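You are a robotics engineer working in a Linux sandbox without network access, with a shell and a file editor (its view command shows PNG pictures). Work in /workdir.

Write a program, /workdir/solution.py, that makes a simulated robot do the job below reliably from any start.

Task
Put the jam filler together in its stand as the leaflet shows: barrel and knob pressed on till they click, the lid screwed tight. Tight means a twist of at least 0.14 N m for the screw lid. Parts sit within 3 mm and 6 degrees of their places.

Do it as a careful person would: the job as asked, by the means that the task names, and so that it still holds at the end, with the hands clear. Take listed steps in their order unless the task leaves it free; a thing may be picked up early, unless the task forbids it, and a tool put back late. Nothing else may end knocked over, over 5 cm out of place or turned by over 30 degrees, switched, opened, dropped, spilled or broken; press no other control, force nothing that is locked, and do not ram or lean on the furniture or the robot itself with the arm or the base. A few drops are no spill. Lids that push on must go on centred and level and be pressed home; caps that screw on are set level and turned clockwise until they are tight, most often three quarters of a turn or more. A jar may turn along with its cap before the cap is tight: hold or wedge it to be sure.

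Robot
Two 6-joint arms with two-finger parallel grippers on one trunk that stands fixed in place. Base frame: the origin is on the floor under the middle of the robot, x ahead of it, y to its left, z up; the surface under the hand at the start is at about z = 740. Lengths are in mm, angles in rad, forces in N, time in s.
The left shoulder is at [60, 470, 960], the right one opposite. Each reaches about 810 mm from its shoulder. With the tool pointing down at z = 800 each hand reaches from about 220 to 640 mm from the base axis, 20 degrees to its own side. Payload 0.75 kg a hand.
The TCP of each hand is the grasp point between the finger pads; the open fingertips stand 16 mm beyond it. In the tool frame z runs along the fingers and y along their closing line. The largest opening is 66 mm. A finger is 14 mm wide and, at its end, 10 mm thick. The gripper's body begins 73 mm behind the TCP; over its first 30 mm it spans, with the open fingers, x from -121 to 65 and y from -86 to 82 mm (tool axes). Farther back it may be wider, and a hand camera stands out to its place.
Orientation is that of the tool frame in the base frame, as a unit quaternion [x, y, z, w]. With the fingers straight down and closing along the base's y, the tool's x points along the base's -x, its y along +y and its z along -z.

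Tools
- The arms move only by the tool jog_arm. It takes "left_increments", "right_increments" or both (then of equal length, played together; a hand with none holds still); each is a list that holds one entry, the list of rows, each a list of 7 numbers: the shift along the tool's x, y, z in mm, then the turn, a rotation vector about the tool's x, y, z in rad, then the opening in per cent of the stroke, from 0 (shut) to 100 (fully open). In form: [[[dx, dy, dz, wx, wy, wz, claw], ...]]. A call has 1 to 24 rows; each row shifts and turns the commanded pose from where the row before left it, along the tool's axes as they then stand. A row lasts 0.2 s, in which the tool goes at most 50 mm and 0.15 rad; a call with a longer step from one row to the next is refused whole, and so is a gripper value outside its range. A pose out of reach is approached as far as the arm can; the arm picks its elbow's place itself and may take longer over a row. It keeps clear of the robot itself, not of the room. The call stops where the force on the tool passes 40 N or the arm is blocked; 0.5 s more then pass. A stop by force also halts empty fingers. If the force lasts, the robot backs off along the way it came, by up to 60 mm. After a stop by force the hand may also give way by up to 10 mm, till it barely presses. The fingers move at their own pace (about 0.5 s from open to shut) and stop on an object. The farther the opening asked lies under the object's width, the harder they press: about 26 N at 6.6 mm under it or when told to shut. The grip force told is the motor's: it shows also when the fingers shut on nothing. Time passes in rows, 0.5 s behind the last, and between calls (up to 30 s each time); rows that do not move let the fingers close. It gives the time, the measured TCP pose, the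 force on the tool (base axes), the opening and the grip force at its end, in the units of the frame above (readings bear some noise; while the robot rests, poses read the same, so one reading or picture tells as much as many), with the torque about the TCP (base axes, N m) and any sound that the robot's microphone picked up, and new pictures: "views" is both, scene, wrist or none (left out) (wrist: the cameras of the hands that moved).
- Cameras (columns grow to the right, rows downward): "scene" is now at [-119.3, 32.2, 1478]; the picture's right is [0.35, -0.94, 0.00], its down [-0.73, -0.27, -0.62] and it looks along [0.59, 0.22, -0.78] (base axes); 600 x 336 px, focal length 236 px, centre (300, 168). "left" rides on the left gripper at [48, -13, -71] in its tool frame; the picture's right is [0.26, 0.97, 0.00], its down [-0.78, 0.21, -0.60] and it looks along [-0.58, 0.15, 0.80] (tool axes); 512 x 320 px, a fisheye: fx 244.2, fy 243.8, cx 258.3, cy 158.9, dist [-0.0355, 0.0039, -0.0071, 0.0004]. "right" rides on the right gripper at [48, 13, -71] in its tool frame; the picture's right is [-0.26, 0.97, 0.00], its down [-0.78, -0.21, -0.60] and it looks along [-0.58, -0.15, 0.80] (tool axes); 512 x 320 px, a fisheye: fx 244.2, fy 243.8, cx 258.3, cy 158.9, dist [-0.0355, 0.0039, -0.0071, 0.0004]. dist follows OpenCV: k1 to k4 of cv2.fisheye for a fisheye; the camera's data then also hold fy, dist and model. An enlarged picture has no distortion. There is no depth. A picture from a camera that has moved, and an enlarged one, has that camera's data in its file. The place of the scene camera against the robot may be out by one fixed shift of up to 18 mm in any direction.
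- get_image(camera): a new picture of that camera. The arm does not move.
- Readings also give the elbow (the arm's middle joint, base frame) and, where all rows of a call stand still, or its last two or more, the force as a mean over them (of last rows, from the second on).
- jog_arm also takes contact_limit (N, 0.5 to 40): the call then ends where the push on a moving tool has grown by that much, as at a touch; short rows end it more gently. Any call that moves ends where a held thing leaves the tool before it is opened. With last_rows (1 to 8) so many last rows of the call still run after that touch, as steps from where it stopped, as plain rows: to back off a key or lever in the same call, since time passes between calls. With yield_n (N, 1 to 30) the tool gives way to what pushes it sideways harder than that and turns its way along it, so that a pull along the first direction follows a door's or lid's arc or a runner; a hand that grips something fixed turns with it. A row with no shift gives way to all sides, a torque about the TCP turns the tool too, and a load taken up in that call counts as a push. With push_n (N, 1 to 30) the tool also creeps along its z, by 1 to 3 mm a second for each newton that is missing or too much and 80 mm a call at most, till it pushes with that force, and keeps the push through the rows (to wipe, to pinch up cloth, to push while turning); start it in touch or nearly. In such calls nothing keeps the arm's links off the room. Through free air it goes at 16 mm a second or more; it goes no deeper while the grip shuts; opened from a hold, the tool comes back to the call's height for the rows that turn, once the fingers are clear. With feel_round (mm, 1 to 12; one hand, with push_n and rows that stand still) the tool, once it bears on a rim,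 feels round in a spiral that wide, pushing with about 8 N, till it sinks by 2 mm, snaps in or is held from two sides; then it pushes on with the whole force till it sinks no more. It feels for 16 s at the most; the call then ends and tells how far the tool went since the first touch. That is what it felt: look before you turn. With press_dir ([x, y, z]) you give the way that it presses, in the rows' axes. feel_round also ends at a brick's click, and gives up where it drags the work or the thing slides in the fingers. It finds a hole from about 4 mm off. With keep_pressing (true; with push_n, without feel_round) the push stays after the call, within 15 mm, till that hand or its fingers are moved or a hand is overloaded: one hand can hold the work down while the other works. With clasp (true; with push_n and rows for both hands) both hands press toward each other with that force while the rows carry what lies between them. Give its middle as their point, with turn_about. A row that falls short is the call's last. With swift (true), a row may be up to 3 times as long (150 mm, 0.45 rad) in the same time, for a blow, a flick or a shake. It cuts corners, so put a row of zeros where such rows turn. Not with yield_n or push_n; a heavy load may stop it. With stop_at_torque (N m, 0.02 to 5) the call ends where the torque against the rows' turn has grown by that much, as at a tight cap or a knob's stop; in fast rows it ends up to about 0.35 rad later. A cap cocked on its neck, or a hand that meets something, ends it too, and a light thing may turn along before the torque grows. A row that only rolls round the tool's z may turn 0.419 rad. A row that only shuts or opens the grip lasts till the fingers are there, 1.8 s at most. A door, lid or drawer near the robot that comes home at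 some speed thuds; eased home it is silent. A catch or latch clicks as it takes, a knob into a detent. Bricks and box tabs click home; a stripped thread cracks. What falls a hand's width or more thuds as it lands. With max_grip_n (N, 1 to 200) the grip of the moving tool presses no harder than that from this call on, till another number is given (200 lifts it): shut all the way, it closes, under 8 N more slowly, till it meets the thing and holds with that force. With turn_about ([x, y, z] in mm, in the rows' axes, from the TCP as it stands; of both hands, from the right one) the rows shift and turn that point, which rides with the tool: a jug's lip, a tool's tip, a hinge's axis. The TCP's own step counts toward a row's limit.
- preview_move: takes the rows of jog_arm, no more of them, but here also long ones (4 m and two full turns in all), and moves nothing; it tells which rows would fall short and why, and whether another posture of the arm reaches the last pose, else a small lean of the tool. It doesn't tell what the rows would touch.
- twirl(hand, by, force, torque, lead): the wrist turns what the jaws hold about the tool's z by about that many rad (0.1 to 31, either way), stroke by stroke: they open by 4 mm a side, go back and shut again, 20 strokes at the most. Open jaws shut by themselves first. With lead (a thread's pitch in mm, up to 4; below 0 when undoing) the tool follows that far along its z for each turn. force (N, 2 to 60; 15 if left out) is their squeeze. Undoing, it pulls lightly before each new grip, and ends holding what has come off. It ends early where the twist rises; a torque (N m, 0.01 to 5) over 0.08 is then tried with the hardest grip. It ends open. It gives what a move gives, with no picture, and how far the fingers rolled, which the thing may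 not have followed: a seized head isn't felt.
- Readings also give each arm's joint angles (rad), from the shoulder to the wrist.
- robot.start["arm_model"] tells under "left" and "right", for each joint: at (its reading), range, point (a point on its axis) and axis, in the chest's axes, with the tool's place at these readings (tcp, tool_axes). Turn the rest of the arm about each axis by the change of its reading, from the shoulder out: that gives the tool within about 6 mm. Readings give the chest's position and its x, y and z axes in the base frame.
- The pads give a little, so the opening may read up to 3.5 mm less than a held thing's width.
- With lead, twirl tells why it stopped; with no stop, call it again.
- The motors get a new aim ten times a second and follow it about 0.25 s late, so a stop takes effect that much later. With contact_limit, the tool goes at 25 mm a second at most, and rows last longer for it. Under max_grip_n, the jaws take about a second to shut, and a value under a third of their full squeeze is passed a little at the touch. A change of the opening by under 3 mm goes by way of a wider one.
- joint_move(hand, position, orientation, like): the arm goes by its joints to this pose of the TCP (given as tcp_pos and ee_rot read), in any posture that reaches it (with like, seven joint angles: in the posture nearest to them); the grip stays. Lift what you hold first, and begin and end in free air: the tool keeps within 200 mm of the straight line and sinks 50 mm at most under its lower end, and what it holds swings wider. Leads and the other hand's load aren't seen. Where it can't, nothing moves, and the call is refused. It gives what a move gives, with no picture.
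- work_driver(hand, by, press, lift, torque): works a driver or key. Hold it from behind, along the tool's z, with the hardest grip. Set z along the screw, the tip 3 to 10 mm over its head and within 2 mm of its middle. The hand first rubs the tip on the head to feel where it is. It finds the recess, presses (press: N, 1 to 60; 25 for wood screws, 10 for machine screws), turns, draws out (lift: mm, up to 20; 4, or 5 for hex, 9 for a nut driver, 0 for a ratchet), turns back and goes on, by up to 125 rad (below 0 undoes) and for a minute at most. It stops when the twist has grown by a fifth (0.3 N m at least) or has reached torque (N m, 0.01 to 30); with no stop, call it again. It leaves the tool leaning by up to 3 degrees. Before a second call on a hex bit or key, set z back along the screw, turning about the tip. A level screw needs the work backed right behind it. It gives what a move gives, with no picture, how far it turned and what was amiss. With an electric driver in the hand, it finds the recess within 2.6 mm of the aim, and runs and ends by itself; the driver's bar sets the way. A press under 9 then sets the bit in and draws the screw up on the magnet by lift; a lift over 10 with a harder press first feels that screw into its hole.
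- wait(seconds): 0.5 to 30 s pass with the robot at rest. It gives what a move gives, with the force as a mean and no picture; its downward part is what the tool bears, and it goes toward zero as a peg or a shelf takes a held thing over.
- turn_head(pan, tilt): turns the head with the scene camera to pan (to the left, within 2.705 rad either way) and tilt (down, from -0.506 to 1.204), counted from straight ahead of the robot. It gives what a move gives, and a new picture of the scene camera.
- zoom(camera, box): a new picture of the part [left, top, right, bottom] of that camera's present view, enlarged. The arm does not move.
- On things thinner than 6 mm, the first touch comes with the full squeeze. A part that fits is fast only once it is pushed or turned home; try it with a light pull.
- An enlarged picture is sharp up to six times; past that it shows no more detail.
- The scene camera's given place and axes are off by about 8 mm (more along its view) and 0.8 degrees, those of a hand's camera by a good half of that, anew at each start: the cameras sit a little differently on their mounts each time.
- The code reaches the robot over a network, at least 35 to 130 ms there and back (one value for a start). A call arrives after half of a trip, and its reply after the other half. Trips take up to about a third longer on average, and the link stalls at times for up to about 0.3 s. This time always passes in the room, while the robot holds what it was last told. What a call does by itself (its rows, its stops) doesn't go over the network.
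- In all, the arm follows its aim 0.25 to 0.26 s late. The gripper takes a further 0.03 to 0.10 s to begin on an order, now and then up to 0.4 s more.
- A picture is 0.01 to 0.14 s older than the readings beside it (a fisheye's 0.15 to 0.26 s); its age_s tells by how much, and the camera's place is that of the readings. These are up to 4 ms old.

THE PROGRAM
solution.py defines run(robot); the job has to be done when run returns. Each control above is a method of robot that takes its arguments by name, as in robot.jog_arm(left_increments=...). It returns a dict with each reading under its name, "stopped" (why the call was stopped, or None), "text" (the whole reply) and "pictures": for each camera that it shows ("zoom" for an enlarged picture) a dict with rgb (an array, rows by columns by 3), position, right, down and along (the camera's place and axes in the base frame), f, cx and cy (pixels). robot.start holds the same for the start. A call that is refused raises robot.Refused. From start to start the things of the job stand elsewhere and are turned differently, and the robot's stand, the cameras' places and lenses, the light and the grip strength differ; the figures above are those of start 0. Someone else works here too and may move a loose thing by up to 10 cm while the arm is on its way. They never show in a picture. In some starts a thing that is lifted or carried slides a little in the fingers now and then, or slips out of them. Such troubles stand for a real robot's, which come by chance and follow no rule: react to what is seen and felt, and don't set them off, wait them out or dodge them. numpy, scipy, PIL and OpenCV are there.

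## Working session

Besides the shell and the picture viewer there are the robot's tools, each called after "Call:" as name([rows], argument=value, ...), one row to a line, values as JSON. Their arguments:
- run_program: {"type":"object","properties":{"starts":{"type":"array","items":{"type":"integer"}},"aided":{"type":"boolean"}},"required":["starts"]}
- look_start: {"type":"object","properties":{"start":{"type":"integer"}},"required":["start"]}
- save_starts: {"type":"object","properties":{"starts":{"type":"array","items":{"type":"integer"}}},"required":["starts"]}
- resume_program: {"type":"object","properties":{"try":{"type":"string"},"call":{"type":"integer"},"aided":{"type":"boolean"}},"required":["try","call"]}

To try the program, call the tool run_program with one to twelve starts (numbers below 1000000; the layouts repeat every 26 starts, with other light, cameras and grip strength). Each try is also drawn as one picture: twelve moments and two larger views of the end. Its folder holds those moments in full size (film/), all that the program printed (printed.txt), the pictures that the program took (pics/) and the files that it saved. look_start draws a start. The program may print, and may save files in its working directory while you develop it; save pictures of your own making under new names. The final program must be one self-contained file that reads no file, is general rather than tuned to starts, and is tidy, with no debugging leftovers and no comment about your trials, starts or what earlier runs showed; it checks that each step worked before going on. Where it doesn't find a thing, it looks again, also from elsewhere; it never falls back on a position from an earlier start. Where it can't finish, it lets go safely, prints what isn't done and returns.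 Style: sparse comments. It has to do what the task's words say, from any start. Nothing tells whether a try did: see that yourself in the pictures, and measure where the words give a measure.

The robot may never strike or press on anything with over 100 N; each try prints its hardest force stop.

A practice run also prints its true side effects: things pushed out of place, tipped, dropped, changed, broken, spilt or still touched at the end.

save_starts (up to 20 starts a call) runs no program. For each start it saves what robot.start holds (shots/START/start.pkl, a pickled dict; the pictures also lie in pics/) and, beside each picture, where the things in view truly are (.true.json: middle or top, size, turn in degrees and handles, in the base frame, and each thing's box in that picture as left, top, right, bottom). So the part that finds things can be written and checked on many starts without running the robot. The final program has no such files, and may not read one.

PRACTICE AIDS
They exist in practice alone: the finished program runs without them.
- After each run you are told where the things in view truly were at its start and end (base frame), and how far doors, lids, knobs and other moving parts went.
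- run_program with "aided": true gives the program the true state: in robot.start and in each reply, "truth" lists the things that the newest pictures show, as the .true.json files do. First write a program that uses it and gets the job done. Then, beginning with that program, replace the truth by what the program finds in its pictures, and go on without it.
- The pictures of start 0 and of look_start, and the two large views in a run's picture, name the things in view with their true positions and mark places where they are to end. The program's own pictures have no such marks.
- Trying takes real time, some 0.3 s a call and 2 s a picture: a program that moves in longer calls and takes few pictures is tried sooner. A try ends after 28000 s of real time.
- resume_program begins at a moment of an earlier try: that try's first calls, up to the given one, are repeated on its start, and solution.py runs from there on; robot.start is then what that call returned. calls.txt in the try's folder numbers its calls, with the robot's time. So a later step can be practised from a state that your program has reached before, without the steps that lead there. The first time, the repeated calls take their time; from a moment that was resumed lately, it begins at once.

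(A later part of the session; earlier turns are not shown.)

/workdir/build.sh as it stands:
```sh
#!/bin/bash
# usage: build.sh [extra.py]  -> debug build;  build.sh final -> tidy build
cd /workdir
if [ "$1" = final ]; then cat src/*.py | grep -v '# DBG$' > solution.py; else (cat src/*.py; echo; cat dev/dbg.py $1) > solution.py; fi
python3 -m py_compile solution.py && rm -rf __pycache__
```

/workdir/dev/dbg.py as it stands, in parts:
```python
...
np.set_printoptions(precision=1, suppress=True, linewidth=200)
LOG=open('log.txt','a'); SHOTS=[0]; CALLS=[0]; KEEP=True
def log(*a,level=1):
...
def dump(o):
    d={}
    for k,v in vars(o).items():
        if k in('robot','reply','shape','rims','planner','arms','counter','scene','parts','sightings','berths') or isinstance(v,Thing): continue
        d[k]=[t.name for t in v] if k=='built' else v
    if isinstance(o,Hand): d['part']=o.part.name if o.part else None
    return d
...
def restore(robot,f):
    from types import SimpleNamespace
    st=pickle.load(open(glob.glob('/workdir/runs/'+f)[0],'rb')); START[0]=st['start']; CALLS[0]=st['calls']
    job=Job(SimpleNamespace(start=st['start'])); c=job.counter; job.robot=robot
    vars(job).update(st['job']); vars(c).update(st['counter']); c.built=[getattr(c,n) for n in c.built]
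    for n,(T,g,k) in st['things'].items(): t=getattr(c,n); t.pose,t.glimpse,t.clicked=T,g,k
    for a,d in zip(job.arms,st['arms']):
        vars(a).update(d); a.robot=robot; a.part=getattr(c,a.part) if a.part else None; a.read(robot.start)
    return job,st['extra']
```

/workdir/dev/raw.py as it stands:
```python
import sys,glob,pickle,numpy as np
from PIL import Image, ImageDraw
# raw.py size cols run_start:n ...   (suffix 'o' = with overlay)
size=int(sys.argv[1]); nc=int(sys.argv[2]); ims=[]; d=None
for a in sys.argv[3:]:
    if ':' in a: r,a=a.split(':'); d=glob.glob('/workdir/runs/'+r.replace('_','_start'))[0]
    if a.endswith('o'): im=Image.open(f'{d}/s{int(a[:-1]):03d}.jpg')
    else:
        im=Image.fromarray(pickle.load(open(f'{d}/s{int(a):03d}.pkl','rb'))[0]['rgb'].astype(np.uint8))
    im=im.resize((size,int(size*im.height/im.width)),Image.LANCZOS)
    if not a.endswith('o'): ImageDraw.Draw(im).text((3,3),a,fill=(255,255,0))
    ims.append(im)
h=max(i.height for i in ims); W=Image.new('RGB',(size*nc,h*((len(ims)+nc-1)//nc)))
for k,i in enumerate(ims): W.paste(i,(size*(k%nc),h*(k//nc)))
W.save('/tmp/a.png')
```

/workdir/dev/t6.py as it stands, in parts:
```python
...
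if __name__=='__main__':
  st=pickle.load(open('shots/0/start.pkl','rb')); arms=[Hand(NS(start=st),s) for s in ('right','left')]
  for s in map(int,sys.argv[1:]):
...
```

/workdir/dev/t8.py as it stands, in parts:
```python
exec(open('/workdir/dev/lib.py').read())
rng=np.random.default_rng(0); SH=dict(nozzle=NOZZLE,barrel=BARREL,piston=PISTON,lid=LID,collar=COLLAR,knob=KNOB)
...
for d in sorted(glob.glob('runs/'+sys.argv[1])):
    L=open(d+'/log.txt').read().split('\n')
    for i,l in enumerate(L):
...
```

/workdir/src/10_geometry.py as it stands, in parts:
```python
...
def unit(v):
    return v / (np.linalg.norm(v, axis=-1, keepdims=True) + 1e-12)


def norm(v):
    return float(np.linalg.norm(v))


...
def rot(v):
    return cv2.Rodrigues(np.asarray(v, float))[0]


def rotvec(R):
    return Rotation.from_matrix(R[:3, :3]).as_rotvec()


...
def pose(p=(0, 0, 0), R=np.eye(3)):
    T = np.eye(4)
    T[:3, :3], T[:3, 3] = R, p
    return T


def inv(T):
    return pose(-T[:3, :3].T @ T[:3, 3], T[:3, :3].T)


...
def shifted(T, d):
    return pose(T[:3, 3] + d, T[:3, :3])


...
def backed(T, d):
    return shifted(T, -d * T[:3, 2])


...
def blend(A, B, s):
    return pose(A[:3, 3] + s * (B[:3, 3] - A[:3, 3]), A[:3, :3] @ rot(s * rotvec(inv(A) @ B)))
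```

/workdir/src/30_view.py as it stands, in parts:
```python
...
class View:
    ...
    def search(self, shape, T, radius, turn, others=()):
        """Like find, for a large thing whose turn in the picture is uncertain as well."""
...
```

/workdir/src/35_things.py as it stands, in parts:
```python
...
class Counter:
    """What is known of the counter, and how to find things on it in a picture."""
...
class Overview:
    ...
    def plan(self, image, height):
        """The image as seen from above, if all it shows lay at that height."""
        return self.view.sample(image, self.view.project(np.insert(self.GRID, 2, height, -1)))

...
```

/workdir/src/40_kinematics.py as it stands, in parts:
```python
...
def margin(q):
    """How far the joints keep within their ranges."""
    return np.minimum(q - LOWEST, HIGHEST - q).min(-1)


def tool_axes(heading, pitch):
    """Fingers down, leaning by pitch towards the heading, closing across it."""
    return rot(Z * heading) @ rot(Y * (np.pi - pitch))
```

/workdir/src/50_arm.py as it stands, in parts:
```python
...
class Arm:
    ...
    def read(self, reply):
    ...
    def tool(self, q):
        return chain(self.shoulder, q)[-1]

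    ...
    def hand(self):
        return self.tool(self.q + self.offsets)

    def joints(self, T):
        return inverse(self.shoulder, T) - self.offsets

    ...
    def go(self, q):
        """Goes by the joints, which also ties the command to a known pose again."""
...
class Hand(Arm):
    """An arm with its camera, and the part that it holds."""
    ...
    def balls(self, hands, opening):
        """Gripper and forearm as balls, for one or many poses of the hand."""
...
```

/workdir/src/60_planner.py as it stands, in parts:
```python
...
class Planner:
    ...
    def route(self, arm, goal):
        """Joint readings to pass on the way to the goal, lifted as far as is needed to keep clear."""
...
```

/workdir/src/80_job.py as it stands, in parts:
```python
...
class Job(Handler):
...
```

```bash
cd /workdir && cat > dev/cp.py <<'EOF'
exec(open('/workdir/dev/lib.py').read())
from types import SimpleNamespace as NS
_d=open('/workdir/dev/dbg.py').read().replace("open('log.txt','a')","sys.stdout"); exec(_d)
def shot(*a,**k): pass
def checkpoint(*a,**k): pass
def load(f):
    st=pickle.load(open(glob.glob('/workdir/runs/'+f)[0],'rb'))
    job=Job(NS(start=st['start'])); c=job.counter
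    vars(job).update(st['job']); vars(c).update(st['counter']); c.built=[getattr(c,n) for n in c.built]
    for n,(T,g,k) in st['things'].items(): t=getattr(c,n); t.pose,t.glimpse,t.clicked=T,g,k
    for a,d in zip(job.arms,st['arms']): vars(a).update(d); a.part=getattr(c,a.part) if a.part else None
    return job,st['extra']
EOF
cat > dev/t9.py <<'EOF'
exec(open('/workdir/dev/cp.py').read())
np.set_printoptions(precision=2)
for f in sorted(glob.glob('runs/024_start*/cp*trouble.pkl')):
    n=int(f.split('cp')[1][:3]); L=open(os.path.dirname(f)+'/log.txt').read().split('\n'); i=L.index(f' checkpoint trouble {n}')
    if 'no way' not in L[i-1]: continue
    job,_=load(f[5:]); pl=[l for l in L[:i] if l.startswith(' plan')][-1]; w=pl.split(); part=getattr(job.counter,w[1][:-1]); arm=[a for a in job.arms if a.side==w[2]][0]
    def log(*a,**k): pass
    a,g,s,e,rest=job.planner.plan(part)
    goal=shifted(e,Z*35) if arm.part else backed(s,55)
    r=job.planner.route(arm,goal); q=arm.q
    print(f[9:],arm.side,'held' if arm.part else '', 'from',np.round(arm.hand[:3,3]),q)
    for q2 in r:
        P=np.array([arm.tool(x) for x in np.linspace(q,q2,30)]); p=P[:,:3,3]; u=unit(p[-1]-p[0]); d=p-p[0]
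        B=arm.balls(P,66); 
        print('    to',np.round(p[-1]),q2,'dev %.0f sink %.0f'%(np.linalg.norm(d-np.outer(d@u,u),axis=1).max(),min(p[0,2],p[-1,2])-p[:,2].min()),'minx ball',np.round(B.reshape(-1,4)[(B[...,0]+(B[...,2]>900)*999).argmin()]))
        q=q2
EOF
python3 dev/t9.py | awk '!seen[substr($0,1,7) substr($0,25,60)]++' | head -50
```

```text
start0/cp127_trouble.pkl left  from [277. 180. 856.] [-1.21  0.13  2.34  1.1   0.65  1.13]
    to [284. 190. 817.] [-1.21  0.26  2.36  1.3   0.6   0.89] dev 1 sink 0 minx ball [142. 204. 879.  34.]
start0/cp139_trouble.pkl left  from [277. 180. 856.] [-1.21  0.13  2.34  1.1   0.66  1.13]
start0/cp151_trouble.pkl left  from [277. 180. 856.] [-1.2   0.13  2.34  1.1   0.65  1.13]
    to [284. 190. 817.] [-1.21  0.26  2.36  1.31  0.6   0.89] dev 1 sink 0 minx ball [142. 204. 878.  34.]
start13/cp437_trouble.pkl right held from [ 353. -153.  804.] [ 1.06  0.59  1.7  -0.6   1.08 -1.06]
    to [307. -49. 797.] [ 1.25  0.71  1.5  -0.63  1.06 -1.28] dev 4 sink 0 minx ball [175. -10. 836.  34.]
start13/cp447_trouble.pkl right held from [ 307.  -46. 1015.] [ 1.25  0.44  1.18 -0.53  1.55 -1.61]
    to [307. -49. 797.] [ 1.25  0.71  1.5  -0.63  1.06 -1.28] dev 14 sink 0 minx ball [175. -10. 836.  34.]
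start22/cp226_trouble.pkl left held from [454. 461. 827.] [ 0.23  0.44  1.9  -0.61  0.98 -1.09]
    to [455. 466. 864.] [ 0.23  0.35  1.87 -0.58  1.08 -1.17] dev 1 sink 0 minx ball [404. 482. 867.  22.]
    to [357.  70. 901.] [-0.55  0.64  1.63 -1.3   1.31  2.17] dev 45 sink 0 minx ball [320.  80. 897.   6.]
    to [357.  70. 861.] [-0.55  0.72  1.63 -1.32  1.29  2.25] dev 0 sink 0 minx ball [320.  80. 857.   6.]
start25/cp065_trouble.pkl left held from [553. 137. 898.] [-0.77  0.65  1.29  0.72  0.83 -1.38]
    to [400. -29. 852.] [-1.1   0.77  1.18  0.51  0.88  1.89] dev 10 sink 0 minx ball [264.  -7. 892.  34.]
    to [399. -29. 811.] [-1.1   0.83  1.21  0.55  0.81  1.83] dev 0 sink 0 minx ball [264.  -7. 852.  34.]
start4/cp062_trouble.pkl left held from [646.  79. 884.] [-0.67  0.94  0.9   0.62  0.58 -0.97]
    to [381. -23. 846.] [-1.09  0.87  0.94  0.3   1.21  1.69] dev 20 sink 0 minx ball [353.  25. 889.  22.]
    to [380. -22. 806.] [-1.09  0.92  0.98  0.32  1.13  1.66] dev 0 sink 0 minx ball [259. -51. 876.  34.]
start4/cp100_trouble.pkl right held from [378. -21. 839.] [ 1.09  0.63  1.48 -0.59  0.76 -1.9 ]
    to [381. -19. 879.] [ 1.09  0.57  1.44 -0.55  0.85 -1.97] dev 0 sink 0 minx ball [247. -50. 880.  34.]
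    to [ 486. -145.  966.] [ 0.9   0.62  1.13 -0.72  1.43  1.65] dev 12 sink 0 minx ball [366.  20. 890.  11.]
    to [ 485. -144.  875.] [ 0.9   0.72  1.26 -0.75  1.26  1.81] dev 2 sink 0 minx ball [ 444. -169.  897.   16.]
start4/cp244_trouble.pkl left held from [374. 113. 825.] [-0.99  0.81  1.19  0.34  1.45  0.73]
    to [375. 108. 858.] [-0.99  0.75  1.16  0.34  1.54  0.77] dev 0 sink 0 minx ball [299.  87. 898.  28.]
    to [380. -19. 895.] [-1.27  0.69  1.51  1.49  0.97 -2.19] dev 35 sink 1 minx ball [280. -21. 889.  28.]
    to [381. -18. 855.] [-1.27  0.78  1.51  1.54  0.97 -2.29] dev 0 sink 0 minx ball [280. -21. 889.  28.]
start7/cp137_trouble.pkl left held from [ 282.  -23. 1050.] [-1.47  0.41  1.35  1.08  1.21 -1.65]
    to [273. -33. 843.] [-1.47  0.72  1.59  1.34  0.99 -2.23] dev 11 sink 0 minx ball [173. -27. 849.  28.]
start7/cp146_trouble.pkl left held from [281. -23. 991.] [-1.47  0.45  1.49  1.15  1.1  -1.84]
    to [273. -33. 843.] [-1.47  0.72  1.59  1.34  0.99 -2.23] dev 6 sink 0 minx ball [173. -27. 849.  28.]
start7/cp155_trouble.pkl left held from [282. -23. 992.] [-1.47  0.45  1.49  1.15  1.1  -1.84]
start7/cp173_trouble.pkl left held from [281. -23. 991.] [-1.47  0.46  1.49  1.16  1.11 -1.84]
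```

```bash
cd /workdir && for s in 5 18 12 8; do echo == $s; grep -v 'checkp\|survey\|band\|on the stand' runs/024_start$s/log.txt | sed -n '/plan nozzle/,$p' | grep -v '#   settle\|#   lower' | head -24 | cut -c1-130 | sed 's/  */ /g' | tr '\n' ';' | sed 's/; plan/\n plan/g'; echo; done
```

```text
== 5
 plan nozzle: left grip 0 lean 50 cost 1.3+1.0+10.4 (array([399.9, 42.7, 743.1]), array([-0.9, -0.2, 0.3])); sight nozzle 0.78 [2. 0.7 0.4] tilt 0.2 hover 0.4;# [s13]; sight nozzle 0.81 [ 0.1 -0.2 0.3] tilt 0.3 hover 0.7;# [s14]; gripped 51.2 force 20.8; load 0.81 [1.8 4.3 0.3] [-1.1 -0.2 1.4];# [s15]; lowered to 0.6 [ 0.3 -0.9] [-1.6 2.7 2.1]; press 0 -0.1 [-0.2 0.7] [ 1.8 -2.6 -3.5] 1.51 -0.04 
 plan nozzle: right grip 0 lean 40 cost 1.7+3.7+0.0 None; sight nozzle 0.67 [ 6.4 3.8 -2.7] tilt 69.9 hover -2.6;# [s16]; sight nozzle 0.74 [ 0. 0.1 -0. ] tilt 70.0 hover -2.7;# [s17]; gripped 0.1 force 16.7; TROUBLE the nozzle is not properly between the fingers;# [s18]
 plan nozzle: right grip 0 lean 40 cost 1.6+3.7+0.0 None; sight nozzle 0.70 [ 8.4 -0.2 -3.3] tilt 69.9 hover -2.6;# [s19]; sight nozzle 0.76 [-0.4 0.4 0.1] tilt 69.9 hover -2.5;# [s20]; gripped 0.2 force 14.5;
== 18
 plan nozzle: left grip 0 lean -20 cost 1.0+1.4+10.3 (array([363.9, 42.7, 743.1]), array([-0.9, -0.2, 0.3])); sight nozzle 0.83 [-1.8 0.4 -2.6] tilt 0.4 hover -2.6;# [s13]; sight nozzle 0.87 [-0.4 -0. 0.2] tilt 0.5 hover -2.4;# [s14]; gripped 50.5 force 28.3; load 0.84 [-0.9 -1.5 0.5] [1.2 0.3 0.5];# [s15]; lowered to 2.0 [-0.1 0.5] [-0.3 1.1 0.4]; press 0 0.1 [-0.5 1.8] [-0.7 -3.1 -2.5] -2.20 -0.10 
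 plan nozzle: right grip 0 lean 40 cost 1.6+3.7+0.0 None; sight nozzle 0.74 [11.1 -2.6 0.4] tilt 69.2 hover 0.2;# [s16]; sight nozzle 0.73 [ 0.2 -0. -0.6] tilt 69.2 hover -0.4;# [s17]; gripped 0.2 force 21.9; TROUBLE the nozzle is not properly between the fingers;# [s18]
 plan nozzle: right grip 0 lean 40 cost 1.5+3.7+0.0 None; sight nozzle 0.69 [ 9.1 1.3 -0.8] tilt 69.0 hover -0.4;# [s19]; sight nozzle 0.69 [-0. 0. 0.1] tilt 69.0 hover -0.4;# [s20]; gripped 0.0 force 21.8;
== 12
 plan nozzle: left grip 0 lean 50 cost 1.2+1.1+10.2 (array([339.9, -42.7, 743.1]), array([-0.9, 0.2, 0.3])); sight nozzle 0.74 [-0.4 -5.8 1.8] tilt 0.3 hover 1.7;# [s13]; sight nozzle 0.75 [ 0. -0.3 -0.3] tilt 0.3 hover 1.4;# [s14]; gripped 50.9 force 32.8; load 0.83 [ 1.1 1. -1.5] [ 0.3 -0.2 -0.3];# [s15]; lowered to 13.3 [-0.1 1. ] [-0.4 0.3 3.7]; press 0 19.0 [0.1 0.5] [ 0. 0.3 -3. ] 1.78 -0.02 
 plan nozzle: right grip 0 lean 40 cost 1.5+3.7+0.0 None; sight nozzle 0.10 [-13.5 -18.5 -8.4] tilt 66.0 hover -10.7;# [s16]; TROUBLE the nozzle is not where it was;# [s17]
 plan nozzle: right grip 0 lean 40 cost 1.4+3.7+0.0 None; sight nozzle 0.69 [13.1 0.7 1. ] tilt 69.2 hover 1.5;# [s18]; sight nozzle 0.70 [-0.2 -0.2 0. ] tilt 69.1 hover 1.5;# [s19]; gripped 0.0 force 25.2; TROUBLE the nozzle is not properly between the fingers;# [s20]
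 plan nozzle: right grip 0 lean 40 cost 1.4+3.7+0.0 None;
== 8
 plan nozzle: left grip 0 lean -20 cost 1.1+1.4+10.2 (array([351.9, -18.7, 743.1]), array([-0.9, 0.2, 0.3])); sight nozzle 0.84 [ 5.2 -1.5 0.6] tilt 0.5 hover 0.6;# [s14]; sight nozzle 0.89 [-0. 0.3 -0. ] tilt 0.5 hover 0.5;# [s15]; gripped 50.9 force 19.8; load 0.83 [-2.1 -0.2 -0.9] [-0.8 0.4 -0.3];# [s16]; lowered to 11.1 [2.6 0.5] [3.5 0.8 8.6]; press 0 -0.2 [0.3 0.1] [ 2.9 -6.9 -2.6] -2.18 0.20 
 plan nozzle: right grip 0 lean 40 cost 1.5+3.8+0.0 None; sight nozzle 0.11 [-21.1 9.7 3.7] tilt 70.7 hover 3.6;# [s17]; TROUBLE the nozzle is not where it was;# [s18]
 plan nozzle: right grip 0 lean 40 cost 2.7+3.8+0.0 None; sight nozzle 0.64 [4.5 3.6 4.7] tilt 68.3 hover 2.8;# [s19]; sight nozzle 0.63 [0.2 0.1 0.1] tilt 68.8 hover 2.8;# [s20]; gripped 50.7 force 19.6; TROUBLE the right arm was stopped (stopped (right hand): the held thing left the tool; the commanded pose is now the measured one;# [s21]; TROUBLE no hand can bring the nozzle to the stand;
```

```bash
cd /workdir && python3 dev/raw.py 330 4 024_5:15o 16o 17o 20o 024_8:16o 17o 20o 024_12:16o; for s in 12 8; do grep -m12 '  lower ' runs/024_start$s/log.txt | cut -c1-70; done; grep -B6 -m1 'gripped 0' runs/024_start5/log.txt | cut -c1-100
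```

```text
#   lower 12.8 14.1 [-0.4 -0.4] [ 2.  -6.4 -2.6] 
#   lower 9.3 14.6 [-0.   0.2] [-0.5 -1.2  0.9] 
#   lower 7.3 14.2 [-0.1  0.3] [ 0.1 -1.2  0.6] 
#   lower 5.3 14.0 [-0.1  0.4] [ 1.  -0.4 -0.2] 
#   lower 3.3 13.8 [-0.1  0.6] [-0.2 -0.8  0.7] 
#   lower 1.3 13.7 [-0.   0.9] [-0.3  0.1  0.3] 
#   lower -0.7 13.5 [-0.1  1. ] [-0.4  0.7  0.7] 
#   lower -2.7 13.4 [-0.1  1. ] [-0.3 -0.1  3.8] 
#   lower -4.7 13.4 [-0.1  1. ] [0.  0.2 4.5] 
#   lower -6.7 13.4 [-0.1  1. ] [ 0.7 -0.3  3.9] 
#   lower -8.7 13.4 [-0.1  1. ] [-0.8 -0.4  3.9] 
#   lower -10.7 13.3 [-0.1  1. ] [-0.4  0.3  3.7] 
#   lower 9.8 12.2 [1.9 0.1] [3.3 1.4 7.2] 
#   lower 7.8 11.1 [2.6 0.5] [3.5 0.8 8.6] 
 sight nozzle 0.74 [ 0.   0.1 -0. ] tilt 70.0 hover -2.7
#    [s17]
#   settle [ 21.6  18.6 -37.6] [ 0.3 -0.4 -1.4]
#   settle [ 19.5  17.  -39.9] [ 0.1  0.1 -1.6]
#   settle [ 20.   17.  -39.5] [-0.  -0.1 -1.3]
#   settle [ 19.9  17.  -39.5] [-0.  -0.1 -1.3]
 gripped 0.1 force 16.7
```

View /tmp/a.png

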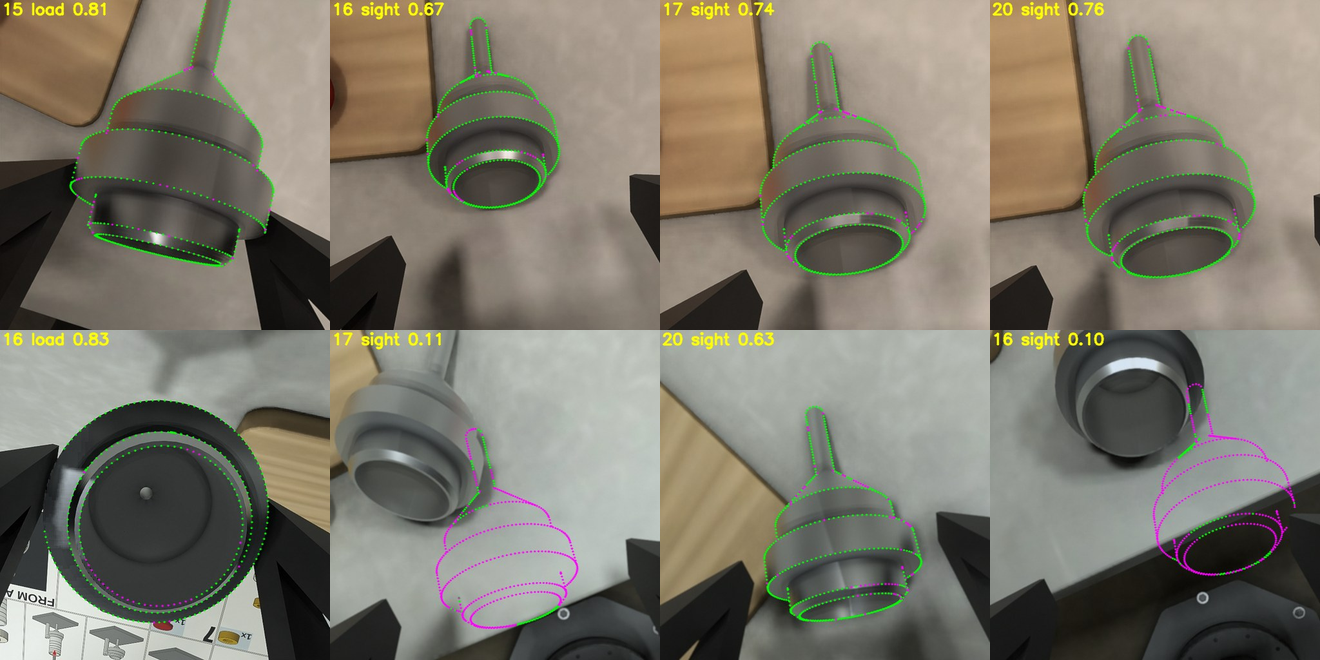

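```bash
cd /workdir && cat > dev/t9.py <<'EOF'
exec(open('/workdir/dev/cp.py').read())
def log(*a,**k): pass
np.set_printoptions(precision=2)
for s in (5,18,12,8):
    f=sorted(glob.glob(f'runs/024_start{s}/cp*trouble.pkl'))[-1 if s!=8 else 1]
    job,_=load(f[5:]); arm=job.arms[0]; T=arm.hand; print(s,np.round(T[:3,3]),'z',T[:3,2],'x',T[:3,0],arm.q, 'wrist',np.round(T[:3,3]-200*T[:3,2]))
    B=arm.balls(T,66); print(np.round(B[np.argsort(B[:,0]-B[:,3])[:3]]).tolist())
EOF
python3 dev/t9.py
cat > dev/x.py <<'EOF'
def run(robot):
    a=Hand(robot,'right')
    def pv(Ts):
        P=[a.tool(a.q)]+Ts
        rows=[[*(inv(A)@B)[:3,3].tolist(),*rotvec(inv(A)@B).tolist(),100] for A,B in zip(P,P[1:])]
        return robot.preview_move(right_increments=[rows])
    r=pv([pose((x,-50,790),tool_axes(0,0.5)) for x in range(420,240,-20)])
    log({k:v for k,v in r.items() if k!='pictures'})
    log(robot.start['arm_model']['right']); log(list(robot.start.keys()))
EOF
./build.sh dev/x.py
```

```text
5 [307.  30. 880.] z [ 0.47  0.06 -0.88] x [0.88 0.07 0.47] [ 1.28  0.66  1.28 -0.55  1.05 -1.78] wrist [ 213.   18. 1056.]
[[129.0, -250.0, 1161.0, 42.0], [143.0, -205.0, 1144.0, 42.0], [157.0, -161.0, 1126.0, 42.0]]
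18 [277.  32. 875.] z [ 0.48  0.1  -0.87] x [0.87 0.09 0.48] [ 1.32  0.61  1.37 -0.52  1.02 -1.65] wrist [ 182.   11. 1050.]
[[114.0, -255.0, 1171.0, 42.0], [126.0, -211.0, 1151.0, 42.0], [137.0, -167.0, 1131.0, 42.0]]
12 [278. -12. 877.] z [ 0.47 -0.06 -0.88] x [ 0.85 -0.23  0.47] [ 1.33  0.58  1.43 -0.54  1.18 -1.4 ] wrist [ 183.   -1. 1053.]
[[114.0, -264.0, 1179.0, 42.0], [126.0, -220.0, 1158.0, 42.0], [137.0, -176.0, 1137.0, 42.0]]
8 [315.  29. 841.] z [ 0.48 -0.1  -0.87] x [ 0.7  -0.55  0.45] [ 1.27  0.83  1.09 -0.49  1.22 -0.96] wrist [ 220.   49. 1015.]
[[137.0, -220.0, 1119.0, 42.0], [151.0, -175.0, 1101.0, 42.0], [165.0, -130.0, 1084.0, 42.0]]
```

Call:
run_program(starts=[5])

```text
start 5: the program ran to its end; ended at 0 s after 1 calls; force stops 0; side effects: none; picture: runs/025_start5/film.png
truly, at the start (base frame, mm): filler stand middle [522.0, -222.0, 782.0], turned -113.0 degrees; long nozzle middle [496.0, 152.0, 790.0], turned 34.0 degrees; piston middle [593.0, 177.0, 796.0], turned 144.0 degrees; stop collar middle [538.0, 2.0, 746.0], turned -146.0 degrees; barrel middle [436.0, 385.0, 780.0], turned -16.0 degrees; screw lid middle [312.0, 216.0, 751.0], turned 32.0 degrees; knob middle [375.0, 129.0, 760.0], turned 140.0 degrees; drying board middle [440.0, 200.0, 777.0], turned -90.0 degrees
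truly, at the end (base frame, mm): filler stand middle [522.0, -222.0, 782.0], turned -113.0 degrees; long nozzle middle [496.0, 152.0, 790.0], turned 34.0 degrees; piston middle [593.0, 177.0, 796.0], turned 144.0 degrees; stop collar middle [538.0, 2.0, 746.0], turned -146.0 degrees; barrel middle [436.0, 385.0, 780.0], turned -16.0 degrees; screw lid middle [312.0, 216.0, 751.0], turned 32.0 degrees; knob middle [375.0, 129.0, 760.0], turned 140.0 degrees; drying board middle [440.0, 200.0, 777.0], turned -90.0 degrees
```

```bash
cd /workdir && cut -c1-1500 runs/025_start5/log.txt
```

```text
 {'stopped': None, 'text': "right hand would fall short: row 9 (row 9: the arm would meet the robot's body; short by 4.0 mm and 0.0 rad; no clear posture reaches the last pose from here; it does with the tool turned by [-0.157, 0.192, -0.087] rad about the base axes)", 'right hand would fall short': "row 9 (row 9: the arm would meet the robot's body; short by 4.0 mm and 0.0 rad; no clear posture reaches the last pose from here; it does with the tool turned by [-0.157, 0.192, -0.087] rad about the base axes)"}
 {'at': [0.8957, 0.23353, 0.0, 1.39015, -0.00157, 1.52926, 0.89413], 'range': [[-3.05433, 3.05433], [-1.81514, 1.22173], [0.0, 0.0], [0.03491, 3.10669], [-3.05433, 3.05433], [-1.8326, 2.19911], [-3.05433, 3.05433]], 'point': [[60.0, -470.0, -48.1], [60.0, -470.0, 0.0], [60.0, -470.0, 0.0], [139.6, -370.6, 278.1], [264.4, -214.7, 267.5], [326.8, -136.7, 262.2], [326.2, -137.7, 157.5]], 'axis': [[0.0, 0.0, 1.0], [-0.7807, 0.625, 0.0], [0.0, 0.0, 0.0], [-0.7807, 0.625, 0.0], [0.6241, 0.7796, -0.0529], [-0.7807, 0.6249, -0.0016], [-0.0059, -0.0098, -0.9999]], 'slides': [False, False, False, False, False, False, False], 'tcp': [325.7, -138.7, 62.5], 'tool_axes': [[-1.0, -0.0009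, 0.0051], [-0.001, 1.0, -0.0098], [-0.0051, -0.0098, -0.9999]]}
 ['stopped', 'text', 'time', 'left_tcp_pos', 'left_ee_rot', 'left_contact_force', 'left_wrist_torque', 'left_opening', 'left_gripper_force', 'left_joint angles', 'left_elbow', 'right_tcp_pos', 'right_ee_rot', 'right_contact_force', 'right_wrist_torque', 'right_opening', 'right_gripper_force', 'right_joint angles', 'right_elbow', 'chest position', 'chest axes', 'head pan, tilt', 'pictures', 'arm_model']
```

```bash
cd /workdir && cat > dev/x.py <<'EOF'
import re
def run(robot):
    rng=np.random.default_rng(1); out=[]
    arms=[Hand(robot,'right'),Hand(robot,'left')]
    for a,s in zip(arms,(-1,1)): a.go(a.joints(pose((290,540*s,1080),tool_axes(0.3*s,0))))
    while len(out)<400:
        a=arms[len(out)%2]; s=(-1,1)[len(out)%2]
        R=tool_axes(rng.uniform(-np.pi,np.pi),rng.uniform(0,1.25))@rot(Z*rng.choice([0,np.pi,rng.uniform(-3,3)]))
        end=np.array([rng.uniform(200,330),s*rng.uniform(-150,480),rng.uniform(740,790)])
        d=[np.array([0,0,7.]),np.array([7.,0,0])][rng.integers(2)]
        Ts=[pose(end+d*k,R) for k in range(21,-1,-1)]
        q=a.joints(np.array(Ts))
        if margin(q).min()<0.03 or abs(np.diff(q,axis=0)).max()>0.3 or abs(q[0,5]-a.q[5])>2.5: continue
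        P=[a.tool(a.q),a.tool((a.q+q[0])/2)]+Ts
        rows=[[*(inv(A)@B)[:3,3].tolist(),*rotvec(inv(A)@B).tolist(),100] for A,B in zip(P,P[1:])]
        try: t=robot.preview_move(**{a.side+'_increments':[rows]})['text']
        except robot.Refused as e: t='REF '+str(e)
        out.append((a.side,np.array(Ts),t))
    pickle.dump(out,open('pv.pkl','wb'))
EOF
./build.sh dev/x.py
```

```text
(no output)
```

Call:
run_program(starts=[5])

```text
start 5: the program ran to its end; ended at 33 s after 402 calls; force stops 0; side effects: none; picture: runs/026_start5/film.png
truly, at the start (base frame, mm): filler stand middle [522.0, -222.0, 782.0], turned -113.0 degrees; long nozzle middle [496.0, 152.0, 790.0], turned 34.0 degrees; piston middle [593.0, 177.0, 796.0], turned 144.0 degrees; stop collar middle [538.0, 2.0, 746.0], turned -146.0 degrees; barrel middle [436.0, 385.0, 780.0], turned -16.0 degrees; screw lid middle [312.0, 216.0, 751.0], turned 32.0 degrees; knob middle [375.0, 129.0, 760.0], turned 140.0 degrees; drying board middle [440.0, 200.0, 777.0], turned -90.0 degrees
truly, at the end (base frame, mm): filler stand middle [522.0, -222.0, 782.0], turned -113.0 degrees; long nozzle middle [496.0, 152.0, 790.0], turned 34.0 degrees; piston middle [593.0, 177.0, 796.0], turned 144.0 degrees; stop collar middle [538.0, 2.0, 746.0], turned -146.0 degrees; barrel middle [436.0, 385.0, 780.0], turned -16.0 degrees; screw lid middle [312.0, 216.0, 751.0], turned 32.0 degrees; knob middle [375.0, 129.0, 760.0], turned 140.0 degrees
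```

```bash
cd /workdir && python3 -c "
import pickle,re,collections
o=pickle.load(open('runs/026_start5/pv.pkl','rb'))
print(collections.Counter(re.sub(r'[-\d., ]+',' ',t)[:110] for _,_,t in o).most_common(8))
print([t[:200] for _,_,t in o[:3]])"
```

```text
[('every row is in reach', 249), ("right hand would fall short: row (row : the arm would meet the robot's body; short by mm and rad; no clear pos", 81), ("left hand would fall short: row (row : the arm would meet the robot's body; short by mm and rad; no clear post", 70)]
["right hand would fall short: row 4, 5, 6, 7, 8, 9, 10, 11, 12, 13, 14, 15, 16, 17, 18, 19, 20, 21, 22, 23 (row 4: the arm would meet the robot's body; short by 7.0 mm and 0.0 rad; no clear posture rea", 'every row is in reach', "right hand would fall short: row 14, 15, 16, 17, 18, 19, 20, 21, 22, 23 (row 14: the arm would meet the robot's body; short by 5.0 mm and 0.0 rad; no clear posture reaches the last pose from here)"]
```

```bash
cd /workdir && cat > dev/t9.py <<'EOF'
exec(open('/workdir/dev/lib.py').read())
import re
from types import SimpleNamespace as NS
def log(*a,**k): pass
st=pickle.load(open('shots/0/start.pkl','rb')); arms={s:Hand(NS(start=st),s) for s in ('right','left')}
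o=pickle.load(open('runs/026_start5/pv.pkl','rb')); hit=[]; free=[]
for side,Ts,t in o:
    m=re.search(r'row (\d+): .*short by ([\d.]+)',t)
    if not m: free.append((side,Ts[-1])); continue
    k=int(m.group(1))-3
    if k<=0: continue
    hit.append((side,blend(Ts[k],Ts[k-1],min(1,float(m.group(2))/7))))
print(len(hit),len(free))
def gaps(L,x,z):
    out=[]
    for side,T in L:
        B=arms[side].balls(T,66); d=np.c_[B[:,0]-x,B[:,2]-z]; g=np.linalg.norm(np.maximum(d,0),axis=1)+np.minimum(d.max(1),0)-B[:,3]
        out.append((g.min(),g.argmin(),B[g.argmin(),1],*d[g.argmin()]))
    return np.array(out)
best=min(((np.subtract(*np.percentile(gaps(hit,x,z)[:,0],[90,10])),x,z) for x in range(130,230,10) for z in range(780,860,10))); print(best)
_,x,z=best; g=gaps(hit,x,z); print(np.percentile(g[:,0],[0,10,50,90,97,100])); print(np.round(g[np.argsort(-g[:,0])][:10]))
print(np.round(g[np.argsort(g[:,0])][:6]))
f=gaps(free,x,z); print('free',np.percentile(f[:,0],[0,3,10,50])); print(np.round(f[np.argsort(f[:,0])][:6]))
EOF
python3 dev/t9.py
```

```text
148 249
(np.float64(17.537653140324878), 170, 830)
[-11.96  -1.7    6.52  15.84  18.6   61.35]
[[  61.    1. -475.   -0.   67.]
 [  39.    9. -303.   52.   32.]
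 [  23.    0.  444.   17.   24.]
 [  19.    1.   15.    3.   25.]
 [  19.    8.   64.   40.    7.]
 [  18.    0. -284.   16.   18.]
 [  18.   14.   31.   46.  -43.]
 [  17.    8.   11.    5.   39.]
 [  17.    6. -325.   14.   31.]
 [  17.    6.  -45.   23.   24.]]
[[ -12.   16.  102.    8.   14.]
 [  -9.   16.   59.    3.   19.]
 [  -7.   19.  295.   13.   24.]
 [  -4.   19.  -40.   -5.   30.]
 [  -4.   10.  387.   16.   19.]
 [  -3.   15. -133.   25.   -7.]]
free [-4.14  0.69  6.46 35.35]
[[  -4.   19.   79.  -11.   30.]
 [  -4.   19.  148.   30.  -16.]
 [  -4.   19. -268.   22.   21.]
 [  -2.   16.  176.   26.  -23.]
 [  -1.   19.   46.   33.   -6.]
 [  -1.   14.   54.   12.   25.]]
```

```bash
cd /workdir && grep -v '#   ' runs/024_start15/log.txt | cut -c1-110 | head -40 | tr '\n' ';' | sed 's/  */ /g'; echo; grep '\[s' runs/024_start15/log.txt | tail -1; grep -A16 'plan lid' runs/024_start25/log.txt | cut -c1-110
```

```text
 survey board 0.38 [416.8 269.2 736.8]; survey stand 0.80 [383.1 14.2 741.1]; survey knob 0.92 (array([377.1, 370.9, 760.6]), 0); survey collar 0.83 (array([583.9, 331.7, 746.2]), 1); survey piston 0.79 (array([544.5, -82.5, 796.7]), 1); survey lid 0.83 (array([303.4, 288.4, 760.2]), 1); survey nozzle 0.80 (array([356.4, 201.7, 790. ]), 0); survey barrel 0.74 (array([463.4, 216.3, 789.2]), 0); gauge right 0.81 [-0.3 2.4 2.6]; calibrate right 0.80 [-8.3 16.7 6.4] [ 2.7 1.9 -0.3]; adjust [-0. 0.2 0.2 -3.3 0.7 0.2 -0. 0. 0. -0. -0. -0. ] [ 1.5 -0.6 1.1] [-0. -0.1 -0. ] cost 0; gauge right 0.83 [-0.5 1.9 3.4]; calibrate right 0.77 [-0.1 -2.2 -1.2] [-0.3 -0.2 -0.2]; adjust [ 0.1 0.2 0. -3.1 0.9 0.3 -0. 0. -0. 0. 0. 0. ] [ 0.7 -0.6 0.5] [-0. -0. -0.] cost 1.2; gauge right 0.82 [-1.1 2.1 3.3]; calibrate right 0.66 [-3.4 3.5 2.5] [0.5 1.6 0.5]; adjust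 [-0.1 0.3 -0.1 -3. 1.2 -0.3 -0. -0. 0. -0. 0. -0. ] [ 0.6 -1.1 0.4] [-0. -0. -0.] cost 7.5; gauge left 0.81 [-0.7 -0.1 -5.5]; calibrate left 0.37 [ 2.2 -5.2 0.3] [-2.4 0.6 2. ]; survey board 0.37 [417.8 267.2 737.5]; survey stand 0.79 [384.1 12.4 741.8]; survey knob 0.92 (array([378.5, 369.4, 760.6]), 0); survey collar 0.83 (array([585.6, 330.1, 746.2]), 1); survey piston 0.80 (array([546.1, -84.4, 796.7]), 1); survey lid 0.83 (array([304.8, 286.9, 760.2]), 1); survey nozzle 0.80 (array([357.8, 200.1, 790. ]), 0); survey barrel 0.74 (array([464.9, 214.7, 789.2]), 0); gauge left 0.82 [-1.1 -0.5 -5.3]; calibrate left 0.37 [ 1.5 -5.3 1.7] [-2.2 0.6 2.2]; survey board 0.38 [416.9 266.8 738.5]; survey stand 0.79 [384.1 12.4 741.8]; survey knob 0.92 (array([378.5, 369.4, 760.6]), 0); survey collar 0.83 (array([585.6, 330.1, 746.2]), 1); survey piston 0.80 (array([546.1, -84.4, 796.7]), 1); survey lid 0.83 (array([304.8, 286.9, 760.2]), 1); survey nozzle 0.79 (array([357.8, 200.1, 790. ]), 0); survey barrel 0.74 (array([464.9, 214.7, 789.2]), 0); gauge left 0.82 [-1.4 -0.1 -4.4]; calibrate left 0.35 [ 6.1 -8.9 0.2] [-1.9 1.4 5.2]; survey board 0.39 [417.4 267.2 737.9];
#    [s16]
 plan lid: left grip 0 lean 20 cost 0.3+0.4+5.2 (array([410., -12., 740.]), array([0., 0., 1.]))
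 sight lid 0.10 [-11.2   5.1  32. ] tilt 15.8 hover 30.6
#    [s52]
 TROUBLE the lid is not where it was
 checkpoint trouble 316
 survey board 0.80 [492.6 154.4 728.5]
 survey stand 0.69 [ 543.5 -142.5  725.2]
 survey knob 0.87 (array([480. ,  55.6, 760.6]), 1)
 survey collar 0.84 (array([457.7, 254.7, 755.2]), 1)
   on the stand? 0.29
 survey lid 0.18 None
#    [s53]
 TROUBLE the lid is not to be seen
 checkpoint trouble 325
 survey board 0.80 [492.6 154.5 728.5]
 survey stand 0.69 [ 543.4 -142.4  725.3]
 survey knob 0.86 (array([480. ,  55.7, 760.6]), 1)
```

```bash
cd /workdir && python3 - <<'EOF'
from PIL import Image
a=Image.open('runs/024_start15/s001.jpg'); b=Image.open('runs/024_start25/s053.jpg'); print(a.size,b.size)
W=Image.new('RGB',(1500,500))
W.paste(a.crop((100,100,1000,700)).resize((750,500)),(0,0)); W.paste(b.crop((200,100,1100,700)).resize((750,500)),(750,0)); W.save('/tmp/a.png')
EOF
grep 'adjust\|^ calib\|gauge' runs/024_start25/log.txt | cut -c1-150
```

```text
(1800, 672) (1800, 672)
 gauge right 0.67 [ 3.3  4.5 -4.9]
 calibrate right 0.82 [-22.2   9.9   2.5] [ 0.1 -1.1  1.1]
 adjust [-0.4  0.1 -0.   0.3  0.8  0.7  0.  -0.   0.   0.  -0.  -0. ] [-7.5  1.4 -7.4] [ 0.1  0.4 -0. ] cost 0.8
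 gauge right 0.76 [ 2.5  4.6 -5. ]
 calibrate right 0.83 [-3.9 -1.6 -2.8] [-0.3  0.7  0.1]
 adjust [-0.6  0.1 -0.1  0.7  0.8 -0.3  0.   0.   0.  -0.   0.  -0. ] [-7.9  0.7 -7.6] [ 0.1  0.5 -0. ] cost 2.1
 gauge right 0.81 [ 2.2  4.1 -4.3]
 calibrate right 0.81 [2.4 3.5 2.7] [ 0.1 -0.6 -0.1]
 adjust [-0.6 -0.   0.3  1.1  0.7 -0.8 -0.  -0.   0.  -0.   0.   0. ] [-8.5  1.7 -8.4] [ 0.1  0.5 -0. ] cost 4.2
 gauge left 0.75 [-5.6  2.5  1.3]
 calibrate left 0.73 [ 8.5 -6.4  6. ] [-3.  -1.3  3.3]
 adjust [ 0.  -0.   0.3  1.1  0.7 -0.8 -0.4  0.  -0.3  1.3  2.9  2.1] [-12.9   4.9  -6.7] [0.1 0.6 0.2] cost 5.7
 gauge left 0.88 [-5.5  1.5  2.8]
 calibrate left 0.79 [-2.4 -2.6  5.2] [-0.5 -0.5 -0.1]
 adjust [ 0.2 -0.1  0.3  1.1  0.7 -0.9  0.2  0.1  0.   0.8  2.6  3.4] [-13.4   5.6  -7.1] [0.1 0.6 0.2] cost 7.0
 gauge left 0.79 [-5.4  2.8  1.2]
 calibrate left 0.79 [-2.2  0.3 -0.5] [ 0.2  0.4 -0. ]
 adjust [ 0.2 -0.1  0.3  1.1  0.7 -0.9  0.2  0.1  0.   0.6  2.5  3.8] [-12.9   5.4  -7.8] [0.1 0.6 0.2] cost 7.3
```

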